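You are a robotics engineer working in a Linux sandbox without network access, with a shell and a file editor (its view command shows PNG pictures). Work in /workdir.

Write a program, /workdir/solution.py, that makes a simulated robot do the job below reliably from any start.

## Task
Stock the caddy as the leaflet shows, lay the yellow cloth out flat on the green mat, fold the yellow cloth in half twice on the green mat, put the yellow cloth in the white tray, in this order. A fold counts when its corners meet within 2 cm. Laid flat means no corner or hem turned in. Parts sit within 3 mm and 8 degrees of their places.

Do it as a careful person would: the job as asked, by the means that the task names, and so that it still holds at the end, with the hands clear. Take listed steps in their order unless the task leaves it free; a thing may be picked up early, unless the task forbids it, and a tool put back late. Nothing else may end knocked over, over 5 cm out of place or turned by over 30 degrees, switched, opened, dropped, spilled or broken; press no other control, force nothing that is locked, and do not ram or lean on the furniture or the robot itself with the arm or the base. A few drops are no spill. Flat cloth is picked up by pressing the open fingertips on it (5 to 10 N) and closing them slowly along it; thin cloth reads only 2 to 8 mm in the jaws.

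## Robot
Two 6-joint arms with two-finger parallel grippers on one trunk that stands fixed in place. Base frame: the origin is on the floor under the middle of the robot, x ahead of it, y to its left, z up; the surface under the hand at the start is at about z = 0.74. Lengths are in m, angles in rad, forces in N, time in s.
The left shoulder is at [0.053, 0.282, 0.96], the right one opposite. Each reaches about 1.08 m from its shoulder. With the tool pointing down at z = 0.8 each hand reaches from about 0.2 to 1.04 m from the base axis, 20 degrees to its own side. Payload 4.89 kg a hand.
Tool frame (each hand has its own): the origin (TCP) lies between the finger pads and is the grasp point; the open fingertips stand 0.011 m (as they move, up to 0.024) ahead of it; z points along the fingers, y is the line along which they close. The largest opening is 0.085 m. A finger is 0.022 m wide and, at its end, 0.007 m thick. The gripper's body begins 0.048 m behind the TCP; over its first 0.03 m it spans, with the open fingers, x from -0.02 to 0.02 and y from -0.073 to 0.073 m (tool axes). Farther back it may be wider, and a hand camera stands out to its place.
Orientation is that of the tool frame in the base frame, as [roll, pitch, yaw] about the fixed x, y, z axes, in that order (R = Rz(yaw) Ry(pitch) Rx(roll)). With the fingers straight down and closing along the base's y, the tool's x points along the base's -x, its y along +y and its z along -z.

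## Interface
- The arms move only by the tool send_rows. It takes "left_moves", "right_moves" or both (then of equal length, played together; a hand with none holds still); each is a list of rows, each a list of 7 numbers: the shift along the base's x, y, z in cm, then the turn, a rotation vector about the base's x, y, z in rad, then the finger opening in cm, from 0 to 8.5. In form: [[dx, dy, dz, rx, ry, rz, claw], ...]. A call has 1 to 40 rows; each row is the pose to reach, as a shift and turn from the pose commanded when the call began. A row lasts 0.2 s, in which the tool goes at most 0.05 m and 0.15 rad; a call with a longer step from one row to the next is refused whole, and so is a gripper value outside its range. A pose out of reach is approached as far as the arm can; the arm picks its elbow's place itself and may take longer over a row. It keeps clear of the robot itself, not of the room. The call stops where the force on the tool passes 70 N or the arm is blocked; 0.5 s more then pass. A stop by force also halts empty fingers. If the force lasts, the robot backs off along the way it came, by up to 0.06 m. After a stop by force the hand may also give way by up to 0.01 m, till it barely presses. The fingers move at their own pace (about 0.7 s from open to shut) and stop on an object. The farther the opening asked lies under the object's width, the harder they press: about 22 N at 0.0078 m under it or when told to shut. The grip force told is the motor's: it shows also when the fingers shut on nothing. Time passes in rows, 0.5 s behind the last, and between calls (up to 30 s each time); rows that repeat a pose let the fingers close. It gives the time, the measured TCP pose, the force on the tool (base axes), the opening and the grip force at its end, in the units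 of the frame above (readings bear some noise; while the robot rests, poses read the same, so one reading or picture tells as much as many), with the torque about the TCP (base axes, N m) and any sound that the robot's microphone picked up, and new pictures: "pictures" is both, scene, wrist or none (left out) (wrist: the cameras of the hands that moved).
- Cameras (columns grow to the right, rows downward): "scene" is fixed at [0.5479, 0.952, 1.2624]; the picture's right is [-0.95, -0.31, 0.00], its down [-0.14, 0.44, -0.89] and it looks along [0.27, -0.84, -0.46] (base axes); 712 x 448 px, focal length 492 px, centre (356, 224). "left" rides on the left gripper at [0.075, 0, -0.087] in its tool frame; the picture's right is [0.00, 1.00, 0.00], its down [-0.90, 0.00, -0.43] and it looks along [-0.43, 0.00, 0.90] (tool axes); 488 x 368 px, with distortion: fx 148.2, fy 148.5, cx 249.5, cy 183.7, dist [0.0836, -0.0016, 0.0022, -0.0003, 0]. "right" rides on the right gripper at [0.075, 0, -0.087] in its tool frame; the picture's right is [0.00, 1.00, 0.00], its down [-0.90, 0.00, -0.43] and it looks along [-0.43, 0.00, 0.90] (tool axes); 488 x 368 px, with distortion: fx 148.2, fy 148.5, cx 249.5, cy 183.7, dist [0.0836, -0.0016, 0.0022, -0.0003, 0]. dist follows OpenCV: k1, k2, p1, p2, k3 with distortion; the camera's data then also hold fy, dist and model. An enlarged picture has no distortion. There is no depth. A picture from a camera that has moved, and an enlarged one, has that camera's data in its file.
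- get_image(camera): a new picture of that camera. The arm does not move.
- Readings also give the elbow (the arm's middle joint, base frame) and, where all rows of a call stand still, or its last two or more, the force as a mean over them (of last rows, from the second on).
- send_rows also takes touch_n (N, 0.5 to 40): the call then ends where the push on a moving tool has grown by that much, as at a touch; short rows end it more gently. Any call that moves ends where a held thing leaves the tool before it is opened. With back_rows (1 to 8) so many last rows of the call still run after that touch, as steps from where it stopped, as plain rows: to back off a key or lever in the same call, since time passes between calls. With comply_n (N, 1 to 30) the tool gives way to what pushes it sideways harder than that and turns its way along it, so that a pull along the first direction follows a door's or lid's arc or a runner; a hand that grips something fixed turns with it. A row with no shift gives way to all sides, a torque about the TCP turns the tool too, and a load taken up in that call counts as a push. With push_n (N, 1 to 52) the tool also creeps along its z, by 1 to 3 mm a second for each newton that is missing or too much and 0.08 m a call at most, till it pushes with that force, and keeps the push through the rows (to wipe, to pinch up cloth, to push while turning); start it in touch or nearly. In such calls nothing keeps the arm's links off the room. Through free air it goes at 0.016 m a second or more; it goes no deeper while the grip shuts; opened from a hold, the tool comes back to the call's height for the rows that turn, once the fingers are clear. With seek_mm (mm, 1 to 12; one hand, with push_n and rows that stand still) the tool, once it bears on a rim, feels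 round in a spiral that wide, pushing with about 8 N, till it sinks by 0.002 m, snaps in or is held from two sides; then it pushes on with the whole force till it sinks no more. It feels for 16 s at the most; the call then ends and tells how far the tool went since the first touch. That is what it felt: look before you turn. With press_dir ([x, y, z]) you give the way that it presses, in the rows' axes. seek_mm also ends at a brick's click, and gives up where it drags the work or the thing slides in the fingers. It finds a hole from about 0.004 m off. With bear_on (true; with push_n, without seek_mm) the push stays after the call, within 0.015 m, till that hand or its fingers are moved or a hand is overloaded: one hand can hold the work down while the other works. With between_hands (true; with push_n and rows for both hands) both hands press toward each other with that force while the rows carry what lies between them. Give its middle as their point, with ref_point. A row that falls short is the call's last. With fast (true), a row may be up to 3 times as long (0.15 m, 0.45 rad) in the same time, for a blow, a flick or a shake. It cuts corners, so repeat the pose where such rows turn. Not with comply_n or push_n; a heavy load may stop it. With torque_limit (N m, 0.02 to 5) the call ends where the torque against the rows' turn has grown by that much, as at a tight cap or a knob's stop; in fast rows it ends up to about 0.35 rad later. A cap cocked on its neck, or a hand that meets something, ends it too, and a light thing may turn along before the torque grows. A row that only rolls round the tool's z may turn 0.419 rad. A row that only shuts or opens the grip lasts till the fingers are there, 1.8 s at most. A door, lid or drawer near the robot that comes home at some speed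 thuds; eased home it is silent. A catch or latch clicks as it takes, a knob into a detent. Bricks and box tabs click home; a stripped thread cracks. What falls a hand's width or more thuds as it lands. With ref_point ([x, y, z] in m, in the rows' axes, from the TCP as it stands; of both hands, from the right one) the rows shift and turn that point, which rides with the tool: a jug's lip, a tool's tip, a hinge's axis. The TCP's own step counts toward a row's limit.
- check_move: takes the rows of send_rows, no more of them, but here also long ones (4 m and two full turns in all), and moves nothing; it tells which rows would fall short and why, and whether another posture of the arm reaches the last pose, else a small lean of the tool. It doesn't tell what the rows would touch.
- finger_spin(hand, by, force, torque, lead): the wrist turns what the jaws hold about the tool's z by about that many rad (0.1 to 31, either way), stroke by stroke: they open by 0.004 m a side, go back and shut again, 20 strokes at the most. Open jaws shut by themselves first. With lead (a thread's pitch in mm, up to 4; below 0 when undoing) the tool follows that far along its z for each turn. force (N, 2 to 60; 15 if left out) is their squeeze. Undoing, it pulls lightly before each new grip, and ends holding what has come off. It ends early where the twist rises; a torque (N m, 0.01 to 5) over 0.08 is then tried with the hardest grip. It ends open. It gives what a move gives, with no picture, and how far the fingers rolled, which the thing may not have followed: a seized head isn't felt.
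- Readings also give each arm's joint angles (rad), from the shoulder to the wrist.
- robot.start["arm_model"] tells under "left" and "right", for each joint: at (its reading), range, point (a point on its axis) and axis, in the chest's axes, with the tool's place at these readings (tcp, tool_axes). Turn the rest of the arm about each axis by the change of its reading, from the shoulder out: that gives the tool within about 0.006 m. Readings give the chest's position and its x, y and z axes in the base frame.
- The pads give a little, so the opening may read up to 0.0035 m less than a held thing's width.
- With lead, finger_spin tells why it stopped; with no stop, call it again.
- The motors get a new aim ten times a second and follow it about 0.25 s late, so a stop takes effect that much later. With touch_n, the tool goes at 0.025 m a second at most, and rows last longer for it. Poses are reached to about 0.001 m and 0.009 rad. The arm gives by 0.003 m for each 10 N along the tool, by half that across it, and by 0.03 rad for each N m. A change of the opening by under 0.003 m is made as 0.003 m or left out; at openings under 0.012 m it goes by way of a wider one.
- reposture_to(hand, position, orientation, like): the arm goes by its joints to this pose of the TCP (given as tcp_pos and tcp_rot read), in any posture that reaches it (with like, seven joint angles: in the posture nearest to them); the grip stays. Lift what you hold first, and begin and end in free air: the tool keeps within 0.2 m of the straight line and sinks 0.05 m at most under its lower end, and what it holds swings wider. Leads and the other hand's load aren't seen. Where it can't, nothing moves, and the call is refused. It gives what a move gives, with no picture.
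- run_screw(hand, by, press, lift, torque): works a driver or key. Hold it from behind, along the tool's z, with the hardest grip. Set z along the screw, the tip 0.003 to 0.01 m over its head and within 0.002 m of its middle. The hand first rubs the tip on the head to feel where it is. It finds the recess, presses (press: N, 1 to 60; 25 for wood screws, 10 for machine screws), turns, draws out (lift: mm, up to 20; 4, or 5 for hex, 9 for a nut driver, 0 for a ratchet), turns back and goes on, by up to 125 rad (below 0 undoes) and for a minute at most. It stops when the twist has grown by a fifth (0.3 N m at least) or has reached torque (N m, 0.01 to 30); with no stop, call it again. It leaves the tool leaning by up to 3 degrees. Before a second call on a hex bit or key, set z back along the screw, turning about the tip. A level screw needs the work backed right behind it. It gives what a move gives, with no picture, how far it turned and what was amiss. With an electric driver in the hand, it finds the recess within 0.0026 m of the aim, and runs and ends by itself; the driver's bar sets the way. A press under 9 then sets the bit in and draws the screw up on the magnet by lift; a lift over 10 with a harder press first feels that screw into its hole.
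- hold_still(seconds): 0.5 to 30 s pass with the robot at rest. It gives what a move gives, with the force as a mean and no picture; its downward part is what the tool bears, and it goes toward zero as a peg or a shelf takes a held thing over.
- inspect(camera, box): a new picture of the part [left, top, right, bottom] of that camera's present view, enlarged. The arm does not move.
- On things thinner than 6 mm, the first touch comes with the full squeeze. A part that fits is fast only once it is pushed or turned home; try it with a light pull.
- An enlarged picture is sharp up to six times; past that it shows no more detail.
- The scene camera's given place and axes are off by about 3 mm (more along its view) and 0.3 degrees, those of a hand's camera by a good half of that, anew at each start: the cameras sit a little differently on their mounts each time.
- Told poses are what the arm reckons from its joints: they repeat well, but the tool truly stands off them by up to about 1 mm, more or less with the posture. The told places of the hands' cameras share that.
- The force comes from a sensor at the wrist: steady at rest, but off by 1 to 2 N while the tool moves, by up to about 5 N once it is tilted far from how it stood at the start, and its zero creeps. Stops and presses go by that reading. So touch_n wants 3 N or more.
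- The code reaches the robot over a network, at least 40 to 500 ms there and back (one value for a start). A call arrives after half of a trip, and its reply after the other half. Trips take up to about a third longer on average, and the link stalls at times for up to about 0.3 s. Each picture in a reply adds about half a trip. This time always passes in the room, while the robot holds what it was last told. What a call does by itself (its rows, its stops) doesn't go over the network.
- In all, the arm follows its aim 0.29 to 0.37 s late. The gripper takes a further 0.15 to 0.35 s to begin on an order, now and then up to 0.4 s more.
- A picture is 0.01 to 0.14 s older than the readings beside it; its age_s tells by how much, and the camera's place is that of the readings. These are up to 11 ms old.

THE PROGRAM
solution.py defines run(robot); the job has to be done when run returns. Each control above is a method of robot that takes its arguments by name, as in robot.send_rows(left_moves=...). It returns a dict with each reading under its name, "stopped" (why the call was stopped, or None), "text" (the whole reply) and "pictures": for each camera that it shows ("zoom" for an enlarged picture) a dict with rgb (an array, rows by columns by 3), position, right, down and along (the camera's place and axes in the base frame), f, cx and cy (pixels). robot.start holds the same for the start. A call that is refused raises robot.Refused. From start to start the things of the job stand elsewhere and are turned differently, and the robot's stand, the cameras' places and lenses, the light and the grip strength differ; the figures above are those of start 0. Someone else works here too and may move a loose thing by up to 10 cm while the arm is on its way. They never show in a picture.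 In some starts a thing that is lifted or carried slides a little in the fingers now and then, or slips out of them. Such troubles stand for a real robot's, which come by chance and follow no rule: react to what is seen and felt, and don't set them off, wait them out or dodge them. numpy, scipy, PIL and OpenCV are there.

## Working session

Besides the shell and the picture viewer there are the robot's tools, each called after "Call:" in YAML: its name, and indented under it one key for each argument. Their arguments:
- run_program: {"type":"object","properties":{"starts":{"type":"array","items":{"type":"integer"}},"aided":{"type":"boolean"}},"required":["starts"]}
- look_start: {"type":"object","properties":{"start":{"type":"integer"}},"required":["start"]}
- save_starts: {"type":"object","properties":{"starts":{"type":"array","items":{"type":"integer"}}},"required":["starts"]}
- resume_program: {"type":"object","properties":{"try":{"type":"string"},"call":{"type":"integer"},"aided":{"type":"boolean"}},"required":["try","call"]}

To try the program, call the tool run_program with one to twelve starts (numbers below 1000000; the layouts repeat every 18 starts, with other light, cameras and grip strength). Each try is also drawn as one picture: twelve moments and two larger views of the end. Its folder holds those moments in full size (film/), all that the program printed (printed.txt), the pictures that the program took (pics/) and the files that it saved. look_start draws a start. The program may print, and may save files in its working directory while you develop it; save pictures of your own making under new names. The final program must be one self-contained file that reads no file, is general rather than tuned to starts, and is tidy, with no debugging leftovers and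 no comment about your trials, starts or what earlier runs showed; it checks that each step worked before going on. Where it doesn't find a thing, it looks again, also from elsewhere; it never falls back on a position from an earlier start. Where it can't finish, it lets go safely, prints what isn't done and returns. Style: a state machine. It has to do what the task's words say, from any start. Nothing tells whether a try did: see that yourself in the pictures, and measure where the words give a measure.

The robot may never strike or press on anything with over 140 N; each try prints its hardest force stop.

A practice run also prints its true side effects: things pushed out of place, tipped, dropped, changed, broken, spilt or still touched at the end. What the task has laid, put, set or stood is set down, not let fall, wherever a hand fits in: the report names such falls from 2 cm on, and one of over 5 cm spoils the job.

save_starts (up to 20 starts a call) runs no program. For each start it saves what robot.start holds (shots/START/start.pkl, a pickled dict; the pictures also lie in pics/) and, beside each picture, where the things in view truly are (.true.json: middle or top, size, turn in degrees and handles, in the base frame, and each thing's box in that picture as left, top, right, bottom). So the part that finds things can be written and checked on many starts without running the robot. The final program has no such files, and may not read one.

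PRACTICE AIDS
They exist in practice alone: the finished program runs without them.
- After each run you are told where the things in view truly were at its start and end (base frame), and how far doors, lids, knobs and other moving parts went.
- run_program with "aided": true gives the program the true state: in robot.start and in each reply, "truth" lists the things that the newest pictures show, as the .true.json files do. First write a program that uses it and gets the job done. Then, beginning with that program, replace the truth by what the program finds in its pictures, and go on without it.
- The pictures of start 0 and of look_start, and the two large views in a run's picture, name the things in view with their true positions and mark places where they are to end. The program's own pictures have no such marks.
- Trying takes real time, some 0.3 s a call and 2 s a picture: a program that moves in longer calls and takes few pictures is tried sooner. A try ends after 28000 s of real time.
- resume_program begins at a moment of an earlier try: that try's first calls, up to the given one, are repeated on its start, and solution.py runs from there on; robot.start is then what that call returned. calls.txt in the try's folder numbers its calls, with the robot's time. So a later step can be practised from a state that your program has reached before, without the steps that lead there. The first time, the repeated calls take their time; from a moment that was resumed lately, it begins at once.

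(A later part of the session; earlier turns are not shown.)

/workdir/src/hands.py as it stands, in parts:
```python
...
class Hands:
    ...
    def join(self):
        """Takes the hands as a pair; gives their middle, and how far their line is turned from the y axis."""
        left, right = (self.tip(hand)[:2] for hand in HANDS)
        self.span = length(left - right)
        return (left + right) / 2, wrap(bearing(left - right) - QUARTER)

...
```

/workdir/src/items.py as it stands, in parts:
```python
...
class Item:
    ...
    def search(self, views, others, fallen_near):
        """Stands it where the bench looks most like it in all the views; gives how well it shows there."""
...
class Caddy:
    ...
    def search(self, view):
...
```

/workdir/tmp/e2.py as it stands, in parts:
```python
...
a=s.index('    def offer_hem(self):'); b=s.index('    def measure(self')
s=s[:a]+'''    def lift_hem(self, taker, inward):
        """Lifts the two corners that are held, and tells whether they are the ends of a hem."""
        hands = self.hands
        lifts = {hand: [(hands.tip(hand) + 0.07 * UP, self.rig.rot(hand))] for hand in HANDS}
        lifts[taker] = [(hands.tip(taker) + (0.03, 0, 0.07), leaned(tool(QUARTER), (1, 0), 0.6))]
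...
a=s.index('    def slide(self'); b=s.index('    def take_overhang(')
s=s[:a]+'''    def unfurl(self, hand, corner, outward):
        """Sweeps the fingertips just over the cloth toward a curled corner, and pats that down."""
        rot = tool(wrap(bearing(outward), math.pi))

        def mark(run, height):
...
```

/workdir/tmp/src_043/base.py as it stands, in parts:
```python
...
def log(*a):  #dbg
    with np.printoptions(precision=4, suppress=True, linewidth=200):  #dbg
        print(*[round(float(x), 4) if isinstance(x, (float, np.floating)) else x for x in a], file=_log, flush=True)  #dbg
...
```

View /workdir/tmp/m.png

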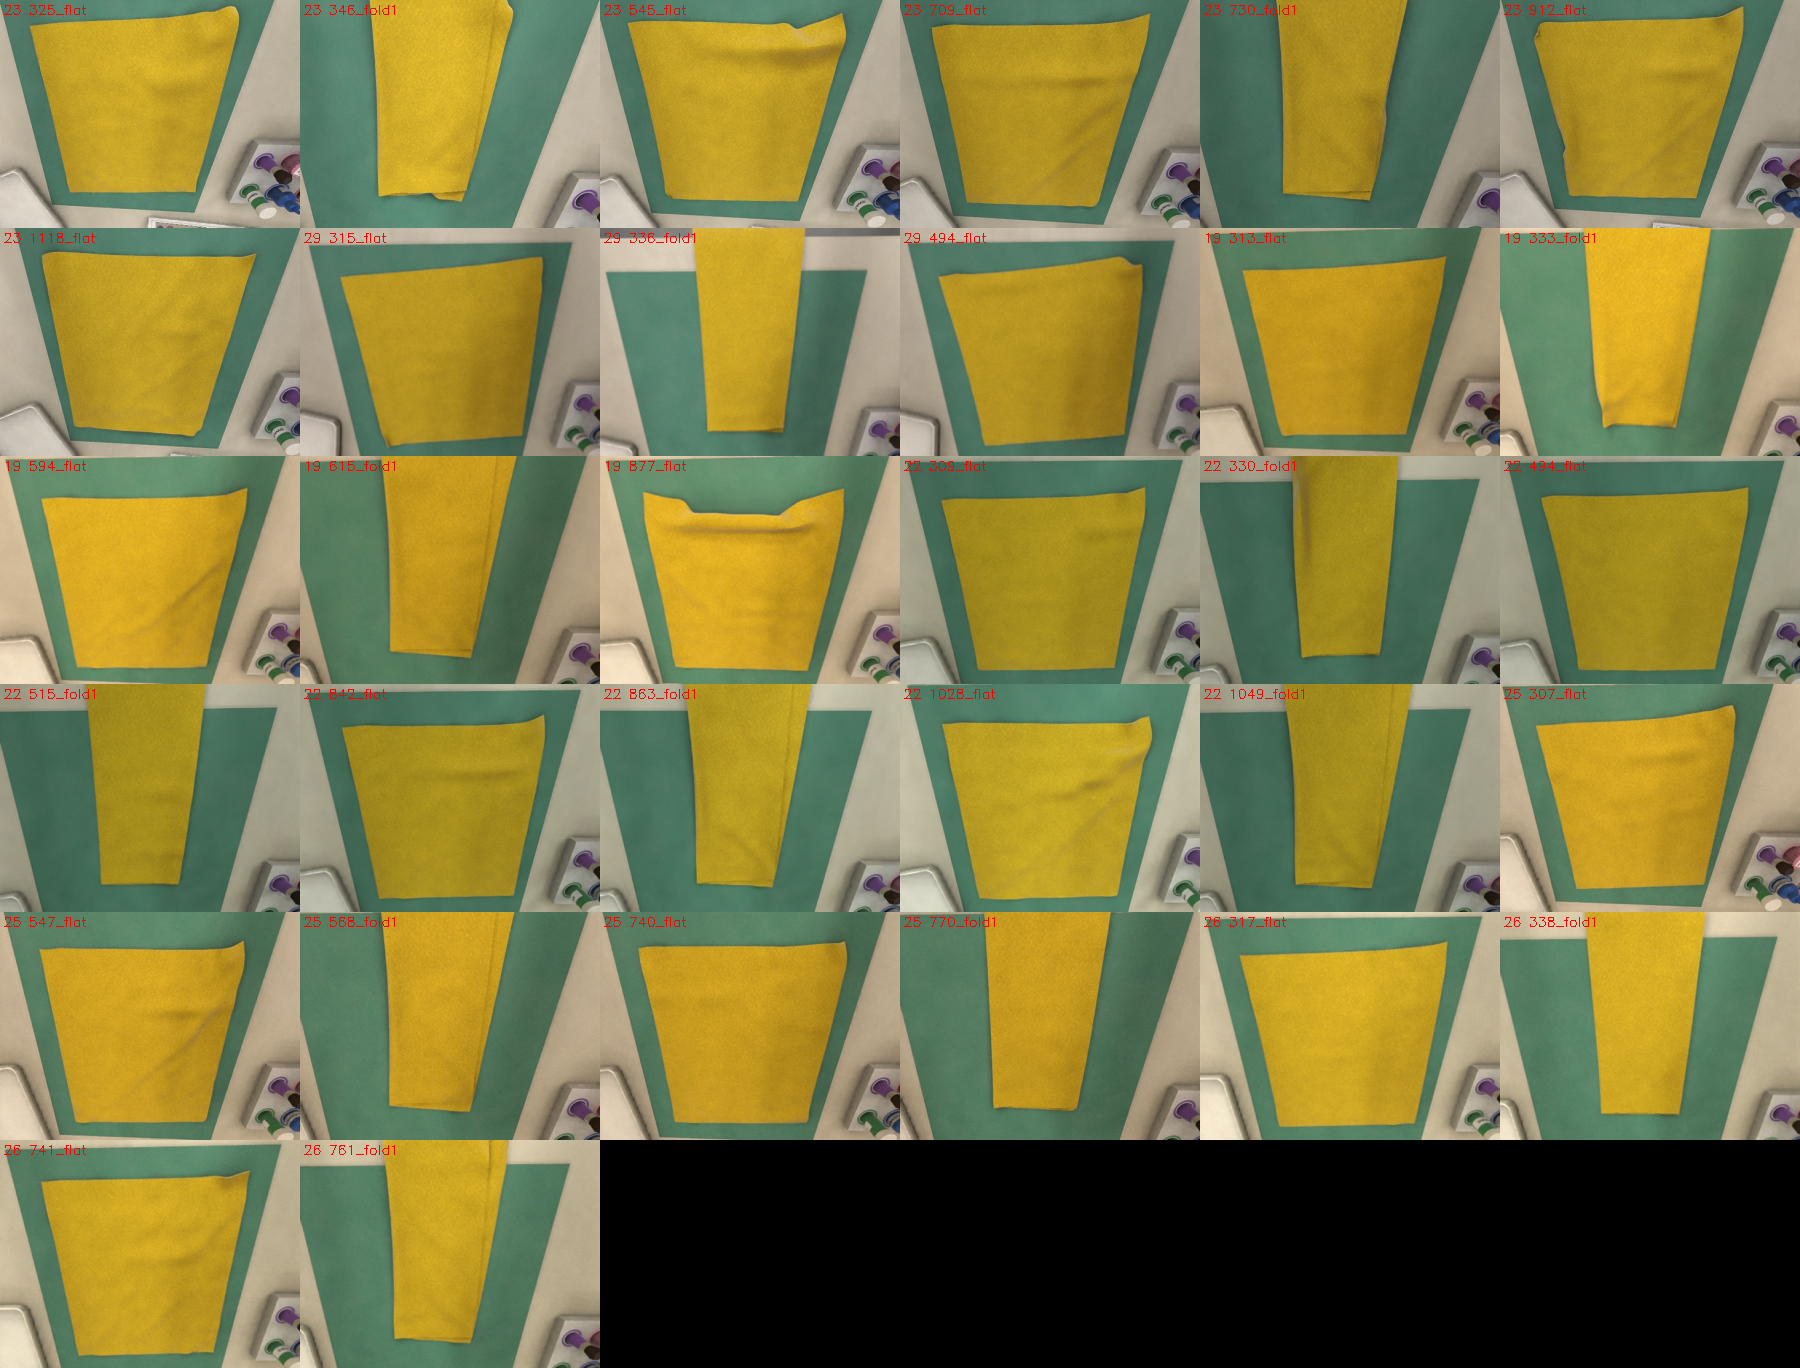

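```bash
cd /workdir && cat > tmp/fa.py <<'E'
import re,sys,numpy as np,ast
np.set_printoptions(precision=0,suppress=True,linewidth=200)
run=sys.argv[1]
for s in sys.argv[2].split(','):
    L=open(f'runs/{run}_start{s}/log.txt').read().split('\n')
    for i,l in enumerate(L):
        if l.startswith('STATE fold_once'):
            fl=[x for x in L[:i] if x.startswith(('RES flat','RES wiped'))][-1]
            c=np.array(ast.literal_eval(re.search(r'\[\[.*\]\]',fl)[0]))*1000
            j=next(k for k in range(i,len(L)) if L[k].startswith(('PINCH','FAIL')))
            if L[j].startswith('FAIL'): continue
            P=[[np.array(ast.literal_eval(m))*1000 for m in re.findall(r'[lr]:(\[.*?\])',x)] for x in L[i+1:j] if x.startswith('  #')]
            mid=c.mean(0); out=[]
            for h,sd in enumerate((1,-1)):
                cc=sorted([p for p in c if sd*(p[1]-mid[1])>0],key=lambda p:p[0]); near,far=cc
                u=(far-near)[:2]/np.linalg.norm((far-near)[:2]); 
                tcp=P[-2][h]
                out.append(f"len{np.linalg.norm((far-near)[:2]):.0f} tofar{(far-tcp)[:2]@u:.0f} drift{(P[-2][h]-P[1][h])[0]:.1f}")
            f1=next((x for x in L[j:] if x.startswith('RES fold1')),None)
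            if not f1: continue
            d=np.array(ast.literal_eval(re.search(r'\[\[.*\]\]',f1)[0]))*1000
            isfar=c[:,0]>mid[0]; left=c[:,1]>mid[1]
            dl=d[isfar&left][0]-d[~isfar&left][0]; dr=d[isfar&~left][0]-d[~isfar&~left][0]
            print(s,*out,'| top-bottom near',dl,'far',dr,re.findall(r'0\.\d+',L[j]),[x for x in L[j:j+25] if x.startswith('SPAN F')][0])
E
python3 tmp/fa.py 044 19,21,22,23,24,25,26,27,28,29;  python3 tmp/fa.py 041 1,4,5,8,15
```

```text
19 len297 tofar145 drift0.2 len298 tofar144 drift1.7 | top-bottom near [ 0. -1.  2.] far [-6. -7.  2.] ['0.0023', '0.0023'] SPAN F 0.2722
19 len293 tofar140 drift0.7 len297 tofar146 drift-1.3 | top-bottom near [-18. -30.  -8.] far [-19.  -1.   4.] ['0.0023', '0.0023'] SPAN F 0.278
21 len292 tofar143 drift0.3 len291 tofar143 drift-1.0 | top-bottom near [-17.   5.   6.] far [-7. -2.  6.] ['0.0024', '0.0024'] SPAN F 0.2823
22 len297 tofar142 drift1.0 len296 tofar147 drift-0.4 | top-bottom near [-5.  1. -1.] far [-6. -1.  2.] ['0.0027', '0.0024'] SPAN F 0.2763
22 len297 tofar146 drift0.4 len294 tofar146 drift0.0 | top-bottom near [-9.  2.  3.] far [-3. -1.  2.] ['0.0024', '0.0024'] SPAN F 0.2757
22 len297 tofar143 drift0.2 len298 tofar148 drift0.1 | top-bottom near [-18. -29. -12.] far [-16.   0.   2.] ['0.0024', '0.0024'] SPAN F 0.2763
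22 len290 tofar141 drift0.4 len293 tofar144 drift-0.5 | top-bottom near [ -5. -30. -17.] far [-15.  -2.   3.] ['0.0024', '0.0024'] SPAN F 0.2747
23 len291 tofar143 drift0.9 len298 tofar148 drift1.0 | top-bottom near [-42.  12.  -1.] far [-22.   4.   2.] ['0.0024', '0.0024'] SPAN F 0.2787
23 len293 tofar139 drift1.2 len296 tofar149 drift0.6 | top-bottom near [-8. -2. -6.] far [-15.   1.  -3.] ['0.0019', '0.0024'] SPAN F 0.276
24 len298 tofar147 drift-0.6 len296 tofar148 drift-0.7 | top-bottom near [-3. -1.  0.] far [-5. -1.  2.] ['0.0023', '0.0023'] SPAN F 0.2801
24 len292 tofar142 drift0.0 len295 tofar148 drift-0.5 | top-bottom near [ -4. -19.  -1.] far [-6.  0.  5.] ['0.0036', '0.0023'] SPAN F 0.2768
24 len296 tofar146 drift-0.3 len296 tofar146 drift-0.2 | top-bottom near [-3. -2.  9.] far [-3. -1.  5.] ['0.0032', '0.0023'] SPAN F 0.2777
25 len294 tofar138 drift0.5 len299 tofar148 drift-0.7 | top-bottom near [ -7. -33. -17.] far [-18.  -1.   2.] ['0.0024', '0.0024'] SPAN F 0.2773
25 len294 tofar142 drift-1.4 len295 tofar145 drift0.0 | top-bottom near [-8. -3. -4.] far [-5.  3.  1.] ['0.0024', '0.0024'] SPAN F 0.2751
26 len297 tofar147 drift-0.1 len297 tofar148 drift0.3 | top-bottom near [-1.  1.  1.] far [-3. -1.  2.] ['0.0024', '0.0024'] SPAN F 0.2797
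26 len291 tofar142 drift1.2 len297 tofar148 drift0.9 | top-bottom near [-11. -27.   1.] far [-12.   1.   3.] ['0.0024', '0.0024'] SPAN F 0.2693
27 len294 tofar144 drift0.4 len292 tofar146 drift-0.8 | top-bottom near [-6.  3.  7.] far [ 0. -1.  2.] ['0.0024', '0.0024'] SPAN F 0.2806
27 len295 tofar146 drift-0.9 len284 tofar136 drift-0.8 | top-bottom near [-10.  -2.  10.] far [-14.  -8.  10.] ['0.0024', '0.0024'] SPAN F 0.2769
28 len297 tofar143 drift-0.9 len298 tofar145 drift-0.3 | top-bottom near [-4.  3. 11.] far [-2. -2.  2.] ['0.0024', '0.0024'] SPAN F 0.2783
28 len294 tofar145 drift-0.1 len295 tofar144 drift0.3 | top-bottom near [-13.   4.   4.] far [-7.  6.  3.] ['0.0024', '0.0024'] SPAN F 0.2795
29 len294 tofar147 drift-0.9 len294 tofar145 drift0.1 | top-bottom near [-5.  2.  0.] far [-16.  -3.  17.] ['0.0024', '0.0024'] SPAN F 0.2798
1 len298 tofar152 drift0.8 len297 tofar149 drift0.2 | top-bottom near [-3. -1.  0.] far [-7.  0.  1.] ['0.0022', '0.0022'] SPAN F 0.2765
4 len298 tofar148 drift0.4 len297 tofar149 drift0.3 | top-bottom near [-2.  1.  1.] far [-3.  0.  4.] ['0.0024', '0.0024'] SPAN F 0.2767
5 len296 tofar148 drift0.5 len298 tofar148 drift-0.9 | top-bottom near [-5. -3.  1.] far [-9.  1.  5.] ['0.0023', '0.0023'] SPAN F 0.2771
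8 len297 tofar148 drift-1.0 len297 tofar149 drift0.3 | top-bottom near [-2.  1.  4.] far [-2.  2.  0.] ['0.0025', '0.0025'] SPAN F 0.2773
15 len299 tofar149 drift-0.8 len297 tofar147 drift0.4 | top-bottom near [-1.  0.  3.] far [-4.  0.  3.] ['0.0024', '0.0024'] SPAN F 0.2787
```

```bash
cd /workdir && cat > tr.py <<'E'
import glob,re,sys
run=sys.argv[1]
for s in sys.argv[2].split(','):
    out=[]; oh=[]
    for l in open(f'runs/{run}_start{s}/log.txt'):
        if l.startswith('overhang'):
            m=re.search(r'a(\d+) b([\d.]+)',l); oh.append(f"{float(l.split()[1])*1000:.0f}"+(f"a{m[1]}" if len(sys.argv)>3 else '')); continue
        if l.startswith('HEM '): out.append('\n     H%.1f'%float(l.split()[1]))
        elif l.startswith('PINCH') and out and 'H' in out[-1]: out.append('w'+re.search(r'0\.\d+',l)[0][3:])
        elif l.startswith('CORNER'): m=re.search(r'(-?[\d.]+) *\] a(\d+) b([\d.]+).*\) ([\d.]+)',l); out.append((f"({','.join(oh)})" if len(sys.argv)>3 else f'({len(oh)}:{oh[-1]})')+f'y{float(m[1])*100:.0f}a{m[2]}b{float(m[3]):.0f}/{float(m[4])*100:.0f}'); oh=[]
        elif l.startswith('EDGE'): out.append('T'+'/'.join(str(round(float(x)*1e4)) for x in re.findall(r"': (0\.\d+)",l)))
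        elif l.startswith('FAIL') and out: out.append('F:'+l.split()[1]+':'+l.split()[-1])
        elif l.startswith('RES') and l.split()[1] in ('fold1','fold2','tray'): d=eval(re.search(r'\[[^]]*\]',l)[0]); out.append(f"{l.split()[1]}={d[1] if l.split()[1]=='fold1' else d[5]}")
        elif l.startswith('STATE fold_once'): out.append('FLAT')
    print(s,' '.join(out))
E
python3 tr.py 044 19,20,21,22,23,24,25,26,27,28,29; grep -B4 "^FAIL.*fell short" runs/044_start{19,21}/log.txt | grep -v "   cloth" | cut -c1-250
```

```text
19 
     H1.5 w023 (4:42)y13a90b0/33 T20 (9:42)y2a80b2/29 T16 (8:45)y-11a79b4/28 T20 FLAT fold1=9 F:fold_twice:should 
     H-0.8 w104 (9:8)y-4a78b0/33 (8:21)y-7a39b2/35 (7:19)y-3a56b6/32 (6:40)y10a68b5/34 T29 (5:38)y-0a80b4/32 T20 (6:43)y-1a84b2/24 T16 (6:44)y-14a80b3/28 T16 FLAT fold1=36 F:fold_twice:should 
     H-0.0 w02 (3:42)y2a82b2/25 (1:31)y9a80b2/24 (3:45)y2a80b3/27 (1:39)y9a70b4/25 (3:45)y5a80b3/26 F:first_corner:open 
     H-0.3 w023 (7:46)y-4a101b3/33 F:first_corner:short 
     H-0.7 w029 (9:40)y-2a78b3/35 T16 (5:46)y-9a76b4/28 T20 (6:44)y-8a75b4/28 T16 F:check_flat:should
20 
     H1.0 w044 (5:45)y4a94b2/33 T24 (1:-45)y-23a128b0/30 F:second_corner:open 
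     H-0.4 w095 (7:15)y-8a42b0/32 (7:21)y-6a83b2/32 (7:19)y5a62b6/31 (7:14)y-1a63b6/32 (7:17)y7a55b8/31 F:first_corner:open 
     H1.4 F:pick_up:one 
     H1.0 w027 (4:43)y-5a91b3/30 (6:14)y-6a97b2/27 (5:43)y-1a87b2/29 (4:20)y-3a104b2/24 (4:46)y3a91b3/28 F:first_corner:open 
     H0.2 w02 (5:19)y10a28b24/28 (5:17)y7a17b0/27 (6:16)y7a58b6/29 (6:16)y-2a61b4/27 (4:19)y12a68b3/27 F:first_corner:open
21 
     H0.6 w028 (7:15)y-4a50b8/31 (6:43)y-4a74b3/33 F:first_corner:short 
     H-0.4 w024 (6:18)y-1a61b0/30 (5:43)y-4a85b1/32 F:first_corner:short 
     H1.0 w032 (2:43)y8a75b2/26 (4:19)y-4a67b4/25 (3:36)y6a69b5/26 (1:15)y4a76b2/21 F:first_corner:bunched 
     H-0.5 w024 (8:46)y-2a74b2/36 T15 (8:42)y-4a90b4/26 T15 (6:45)y-19a83b3/28 T15 F:check_flat:should 
     H-0.8 w024 (7:28)y12a92b5/34 T88 (7:40)y8a95b5/33 T20 (9:44)y2a84b3/29 T20 (6:42)y-17a93b5/28 T15 FLAT fold1=19 F:fold_twice:should
22 
     H0.7 w104 (3:42)y15a81b2/33 T16 (9:45)y0a80b2/29 T16 (8:44)y-17a94b1/28 T20 FLAT fold1=6 F:fold_twice:should 
     H-0.2 w024 (5:44)y13a86b2/35 T16 (9:46)y2a86b2/30 T20 (9:44)y-19a82b3/28 T16 FLAT fold1=10 F:fold_twice:should 
     H0.1 w02 (9:16)y-6a52b8/36 (9:14)y-4a35b11/35 (7:15)y9a55b4/34 (9:19)y-3a34b10/36 (7:16)y9a55b2/35 F:first_corner:open 
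     H1.0 w024 (7:41)y4a75b3/36 T16 (11:42)y0a85b2/30 T20 (8:44)y-19a96b4/28 T20 FLAT fold1=36 F:fold_twice:should 
     H0.2 w024 (6:45)y10a91b3/36 T20 (11:45)y-3a83b2/29 T20 (7:42)y-19a89b3/27 T20 FLAT fold1=35 F:fold_twice:should
23 
     H1.0 w024 (8:41)y9a85b1/35 T16 (9:45)y-3a77b2/28 T19 (9:38)y-19a97b2/28 T19 FLAT fold1=44 F:fold_twice:should 
     H0.3 w019 (9:19)y4a106b4/35 (8:34)y-2a95b5/36 T19 (11:46)y2a90b2/29 T16 (6:42)y-16a88b6/28 T16 F:check_flat:should 
     H-0.2 w024 (7:41)y7a77b2/36 T16 (10:43)y2a93b3/29 T19 (7:42)y-19a83b3/28 T16 FLAT fold1=15 F:fold_twice:should 
     H-0.1 w024 (7:40)y11a79b2/37 T19 (16:31)y2a95b4/29 T19 (7:45)y-19a92b5/27 T19 F:check_flat:should 
     H1.4 w024 (6:39)y-6a70b6/34 (6:40)y-6a74b5/34 (6:43)y8a78b2/34 T16 (11:43)y-3a93b1/29 T16 (6:46)y-19a95b2/28 T16 F:check_flat:in
24 
     H-0.3 w023 (6:43)y4a79b3/34 T20 (8:45)y1a78b3/28 T20 (10:26)y-14a85b4/28 T16 FLAT fold1=5 F:fold_twice:should 
     H0.5 w02 (3:42)y4a82b3/26 (3:40)y4a83b3/26 (1:42)y7a88b2/25 (1:40)y1a86b1/23 F:first_corner:bunched 
     H0.3 w016 F:pick_up:ridge 
     H-1.1 w023 (7:43)y8a79b3/36 T20 (9:46)y1a89b4/29 T20 (6:44)y-15a90b2/28 T23 FLAT fold1=19 F:fold_twice:should 
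     H1.9 w023 (6:18)y-7a74b2/32 (7:37)y-7a72b5/36 (8:44)y1a78b3/34 T20 (9:43)y2a83b3/26 T20 (1:39)y-4a75b3/25 T16 FLAT fold1=10 F:fold_twice:should
25 
     H1.0 w024 (6:45)y2a80b2/35 T15 (8:43)y-0a77b3/28 T20 (7:41)y-10a95b4/28 T20 F:check_flat:in 
     H-15.0 w024 (7:27)y-7a74b3/34 (6:45)y-8a84b3/35 (7:42)y-5a82b2/34 (5:42)y13a93b2/34 T15 (11:44)y3a83b2/29 T15 (9:45)y-14a78b3/28 T15 FLAT fold1=38 F:fold_twice:should 
     H-0.2 w02 (8:41)y1a75b4/35 T15 (7:41)y2a83b2/24 T20 (10:22)y-14a96b5/28 T15 FLAT fold1=9 F:fold_twice:should 
     H1.1 w079 F:first_corner:one 
     H-0.2 w02 (1:44)y9a93b3/25 (2:43)y7a88b3/25 (1:44)y5a87b3/24 (1:46)y10a90b2/26 (3:31)y5a79b3/25 F:first_corner:open
26 
     H-0.2 w024 (7:40)y7a84b1/34 T18 (8:45)y-4a72b3/28 T18 (9:45)y-18a90b3/28 T18 FLAT fold1=4 F:fold_twice:should 
     H-0.7 w095 (7:22)y-4a54b5/34 (8:16)y-5a38b5/34 (6:21)y-1a63b8/31 (7:40)y8a69b5/34 T21 (1:-53)y-16a126b0/18 F:second_corner:open 
     H0.4 w024 (7:22)y-1a59b7/33 (8:14)y-3a60b6/32 (8:18)y-1a68b3/33 (7:21)y-6a64b5/31 (5:45)y4a69b4/33 T18 (11:46)y-2a90b2/29 T21 (7:45)y-19a95b2/29 T21 FLAT fold1=29 F:fold_twice:should 
     H0.9 w021 (2:44)y4a89b0/25 (1:43)y8a87b1/25 (4:41)y2a82b1/26 (1:35)y3a78b4/23 F:first_corner:bunched 
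     H0.6 w028 (5:32)y7a87b3/30 T38 (5:36)y8a89b2/30 T35 (6:13)y8a119b2/27 (5:28)y-4a86b5/29 (4:22)y8a165b0/26 F:first_corner:open
27 
     H1.0 w032 (7:44)y2a81b2/36 T16 (10:42)y4a77b3/28 T20 (7:46)y-5a94b5/28 T20 F:check_flat:should 
     H-0.3 w024 (8:19)y-8a33b11/34 (6:37)y-8a87b3/35 (6:44)y-5a80b3/34 (6:44)y1a89b1/35 T20 (2:29)y-10a101b4/28 T24 (6:44)y-4a94b4/28 T20 FLAT fold1=10 F:fold_twice:should 
     H-0.7 w028 (7:16)y-6a40b11/32 (7:36)y-1a101b4/35 T20 (2:46)y-0a89b2/21 T20 (1:31)y2a101b5/24 T20 FLAT fold1=19 F:fold_twice:should 
     H1.0 w02 (4:44)y6a83b5/27 (4:40)y4a82b4/27 (3:40)y7a85b4/26 (2:32)y7a81b2/24 (2:44)y5a85b4/25 F:first_corner:open 
     H1.0 w024 (4:43)y9a95b4/31 T16 (6:45)y-0a85b2/26 T20 (6:46)y-6a86b3/28 T20 F:check_flat:should
28 
     H2.4 w032 (1:-16)y-0a63b3/18 F:first_corner:bunched 
     H4.0 w028 (7:40)y1a68b5/33 T24 (1:28)y-20a74b2/26 T16 (1:8)y-3a88b0/26 F:third_corner:open 
     H-1.5 w024 (8:42)y3a75b4/36 T20 (1:37)y-18a74b3/26 T16 (7:46)y-14a79b3/28 T16 FLAT fold1=12 F:fold_twice:should 
     H-0.7 w024 (7:13)y-7a50b8/32 (7:29)y-7a71b4/34 (6:36)y2a83b4/32 T16 (5:45)y-8a78b3/25 T20 (5:45)y-11a94b5/28 T16 FLAT fold1=14 F:fold_twice:should 
     H-0.0 w02 (1:43)y5a76b2/24 (1:43)y-2a85b2/24 (3:43)y1a77b4/26 (3:39)y6a71b5/27 (4:17)y-3a47b12/25 F:first_corner:open
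29 
     H1.2 w024 (4:45)y13a95b0/34 T20 (10:42)y6a78b3/30 T20 (9:34)y-12a102b3/28 T20 FLAT fold1=24 F:fold_twice:should 
     H-0.6 w024 (4:45)y13a94b2/34 T20 (10:45)y6a82b3/29 T20 (7:46)y-10a97b2/28 T20 F:check_flat:mat 
     H-0.8 w024 (8:10)y11a51b3/35 (5:40)y6a89b2/34 T20 (13:19)y5a123b1/28 F:second_corner:open 
     H-0.5 w016 F:pick_up:ridge 
     H-0.3 w032 (8:45)y4a82b1/34 T16 (8:46)y2a79b3/29 T20 (9:11)y-19a69b1/27 F:third_corner:open
runs/044_start19/log.txt-overhang 0.0456 -0.0305 C([ 0.598 -0.036] a101 b2.8 f4.4)
runs/044_start19/log.txt-CORNER C([ 0.598 -0.036] a101 b2.8 f4.4) 0.3288
runs/044_start19/log.txt-  #717 t=1116.8 l:[0.5695, -0.0281, 0.8402] F[-3.3, 0.3, 1.8] w0.0648 g0.1 left hand out of reach, approached as far as the arm can: row 13 (row 13: the arm would meet the other arm; short by 0.002 m and 0.07 rad)
runs/044_start19/log.txt-  #718 t=1117.7 l:[0.5694, -0.0281, 0.8401] F[-3.6, 0.3, 1.8] w0.0648 g0.1 left hand out of reach, approached as far as the arm can: row 1 (row 1: the arm would meet the other arm; short by 0.009 m and 0.122 rad)
runs/044_start19/log.txt:FAIL first_corner the left hand fell short
--
runs/044_start21/log.txt-overhang 0.0429 -0.0345 C([ 0.549 -0.035] a74 b3.0 f4.9)
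runs/044_start21/log.txt-CORNER C([ 0.549 -0.035] a74 b3.0 f4.9) 0.3349
runs/044_start21/log.txt-  #211 t=393.9 l:[0.5142, -0.0297, 0.8525] F[-1.2, -0.9, -2.1] w0.0708 g0.0 left hand out of reach, approached as far as the arm can: row 10 (row 10: the arm would meet the other arm; short by 0.002 m and 0.052 rad)
runs/044_start21/log.txt:FAIL first_corner the left hand fell short
--
runs/044_start21/log.txt-overhang 0.0433 -0.0354 C([ 0.556 -0.039] a85 b1.2 f3.7)
runs/044_start21/log.txt-CORNER C([ 0.556 -0.039] a85 b1.2 f3.7) 0.3203
runs/044_start21/log.txt-  #270 t=509.9 l:[0.515, -0.0285, 0.8498] F[-1.6, -0.6, -1.6] w0.068 g0.0 left hand out of reach, approached as far as the arm can: row 11 (row 11: the arm would meet the other arm; short by 0.003 m and 0.087 rad)
runs/044_start21/log.txt:FAIL first_corner the left hand fell short
```

```bash
cd /workdir && ls && wc -l src/*.py
```

```text
build.py
dev.py
lg.sh
mont.py
pics
rs.py
runs
shots
sm.py
solution.py
src
start0
t1.py
t2.py
t3.py
t4.py
tmp
tr.py
zl.py
zr.py
zs.py
zz.py
   317 src/base.py
    80 src/base0.py
   239 src/cl3.py
   233 src/cl4.py
   259 src/cl5.py
    19 src/clear.py
   402 src/cloth.py
    48 src/clv.py
    36 src/colour.py
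    16 src/drive.py
    25 src/exp1.py
    22 src/exp10.py
    28 src/exp11.py
    30 src/exp12.py
    44 src/exp13.py
    35 src/exp14.py
    37 src/exp15.py
    41 src/exp16.py
    31 src/exp17.py
    30 src/exp18.py
    21 src/exp19.py
    93 src/exp2.py
    24 src/exp20.py
    12 src/exp21.py
     9 src/exp22.py
    32 src/exp23.py
    10 src/exp24.py
    28 src/exp25.py
    26 src/exp26.py
    46 src/exp27.py
   213 src/exp3.py
    24 src/exp4.py
    29 src/exp5.py
    51 src/exp6.py
    16 src/exp7.py
    24 src/exp8.py
    49 src/exp9.py
    23 src/f2.py
   183 src/hands.py
   286 src/items.py
     1 src/keys.py
    33 src/main.py
    12 src/res.py
   141 src/sight.py
     1 src/st.py
   397 src/stock.py
  3756 total
```

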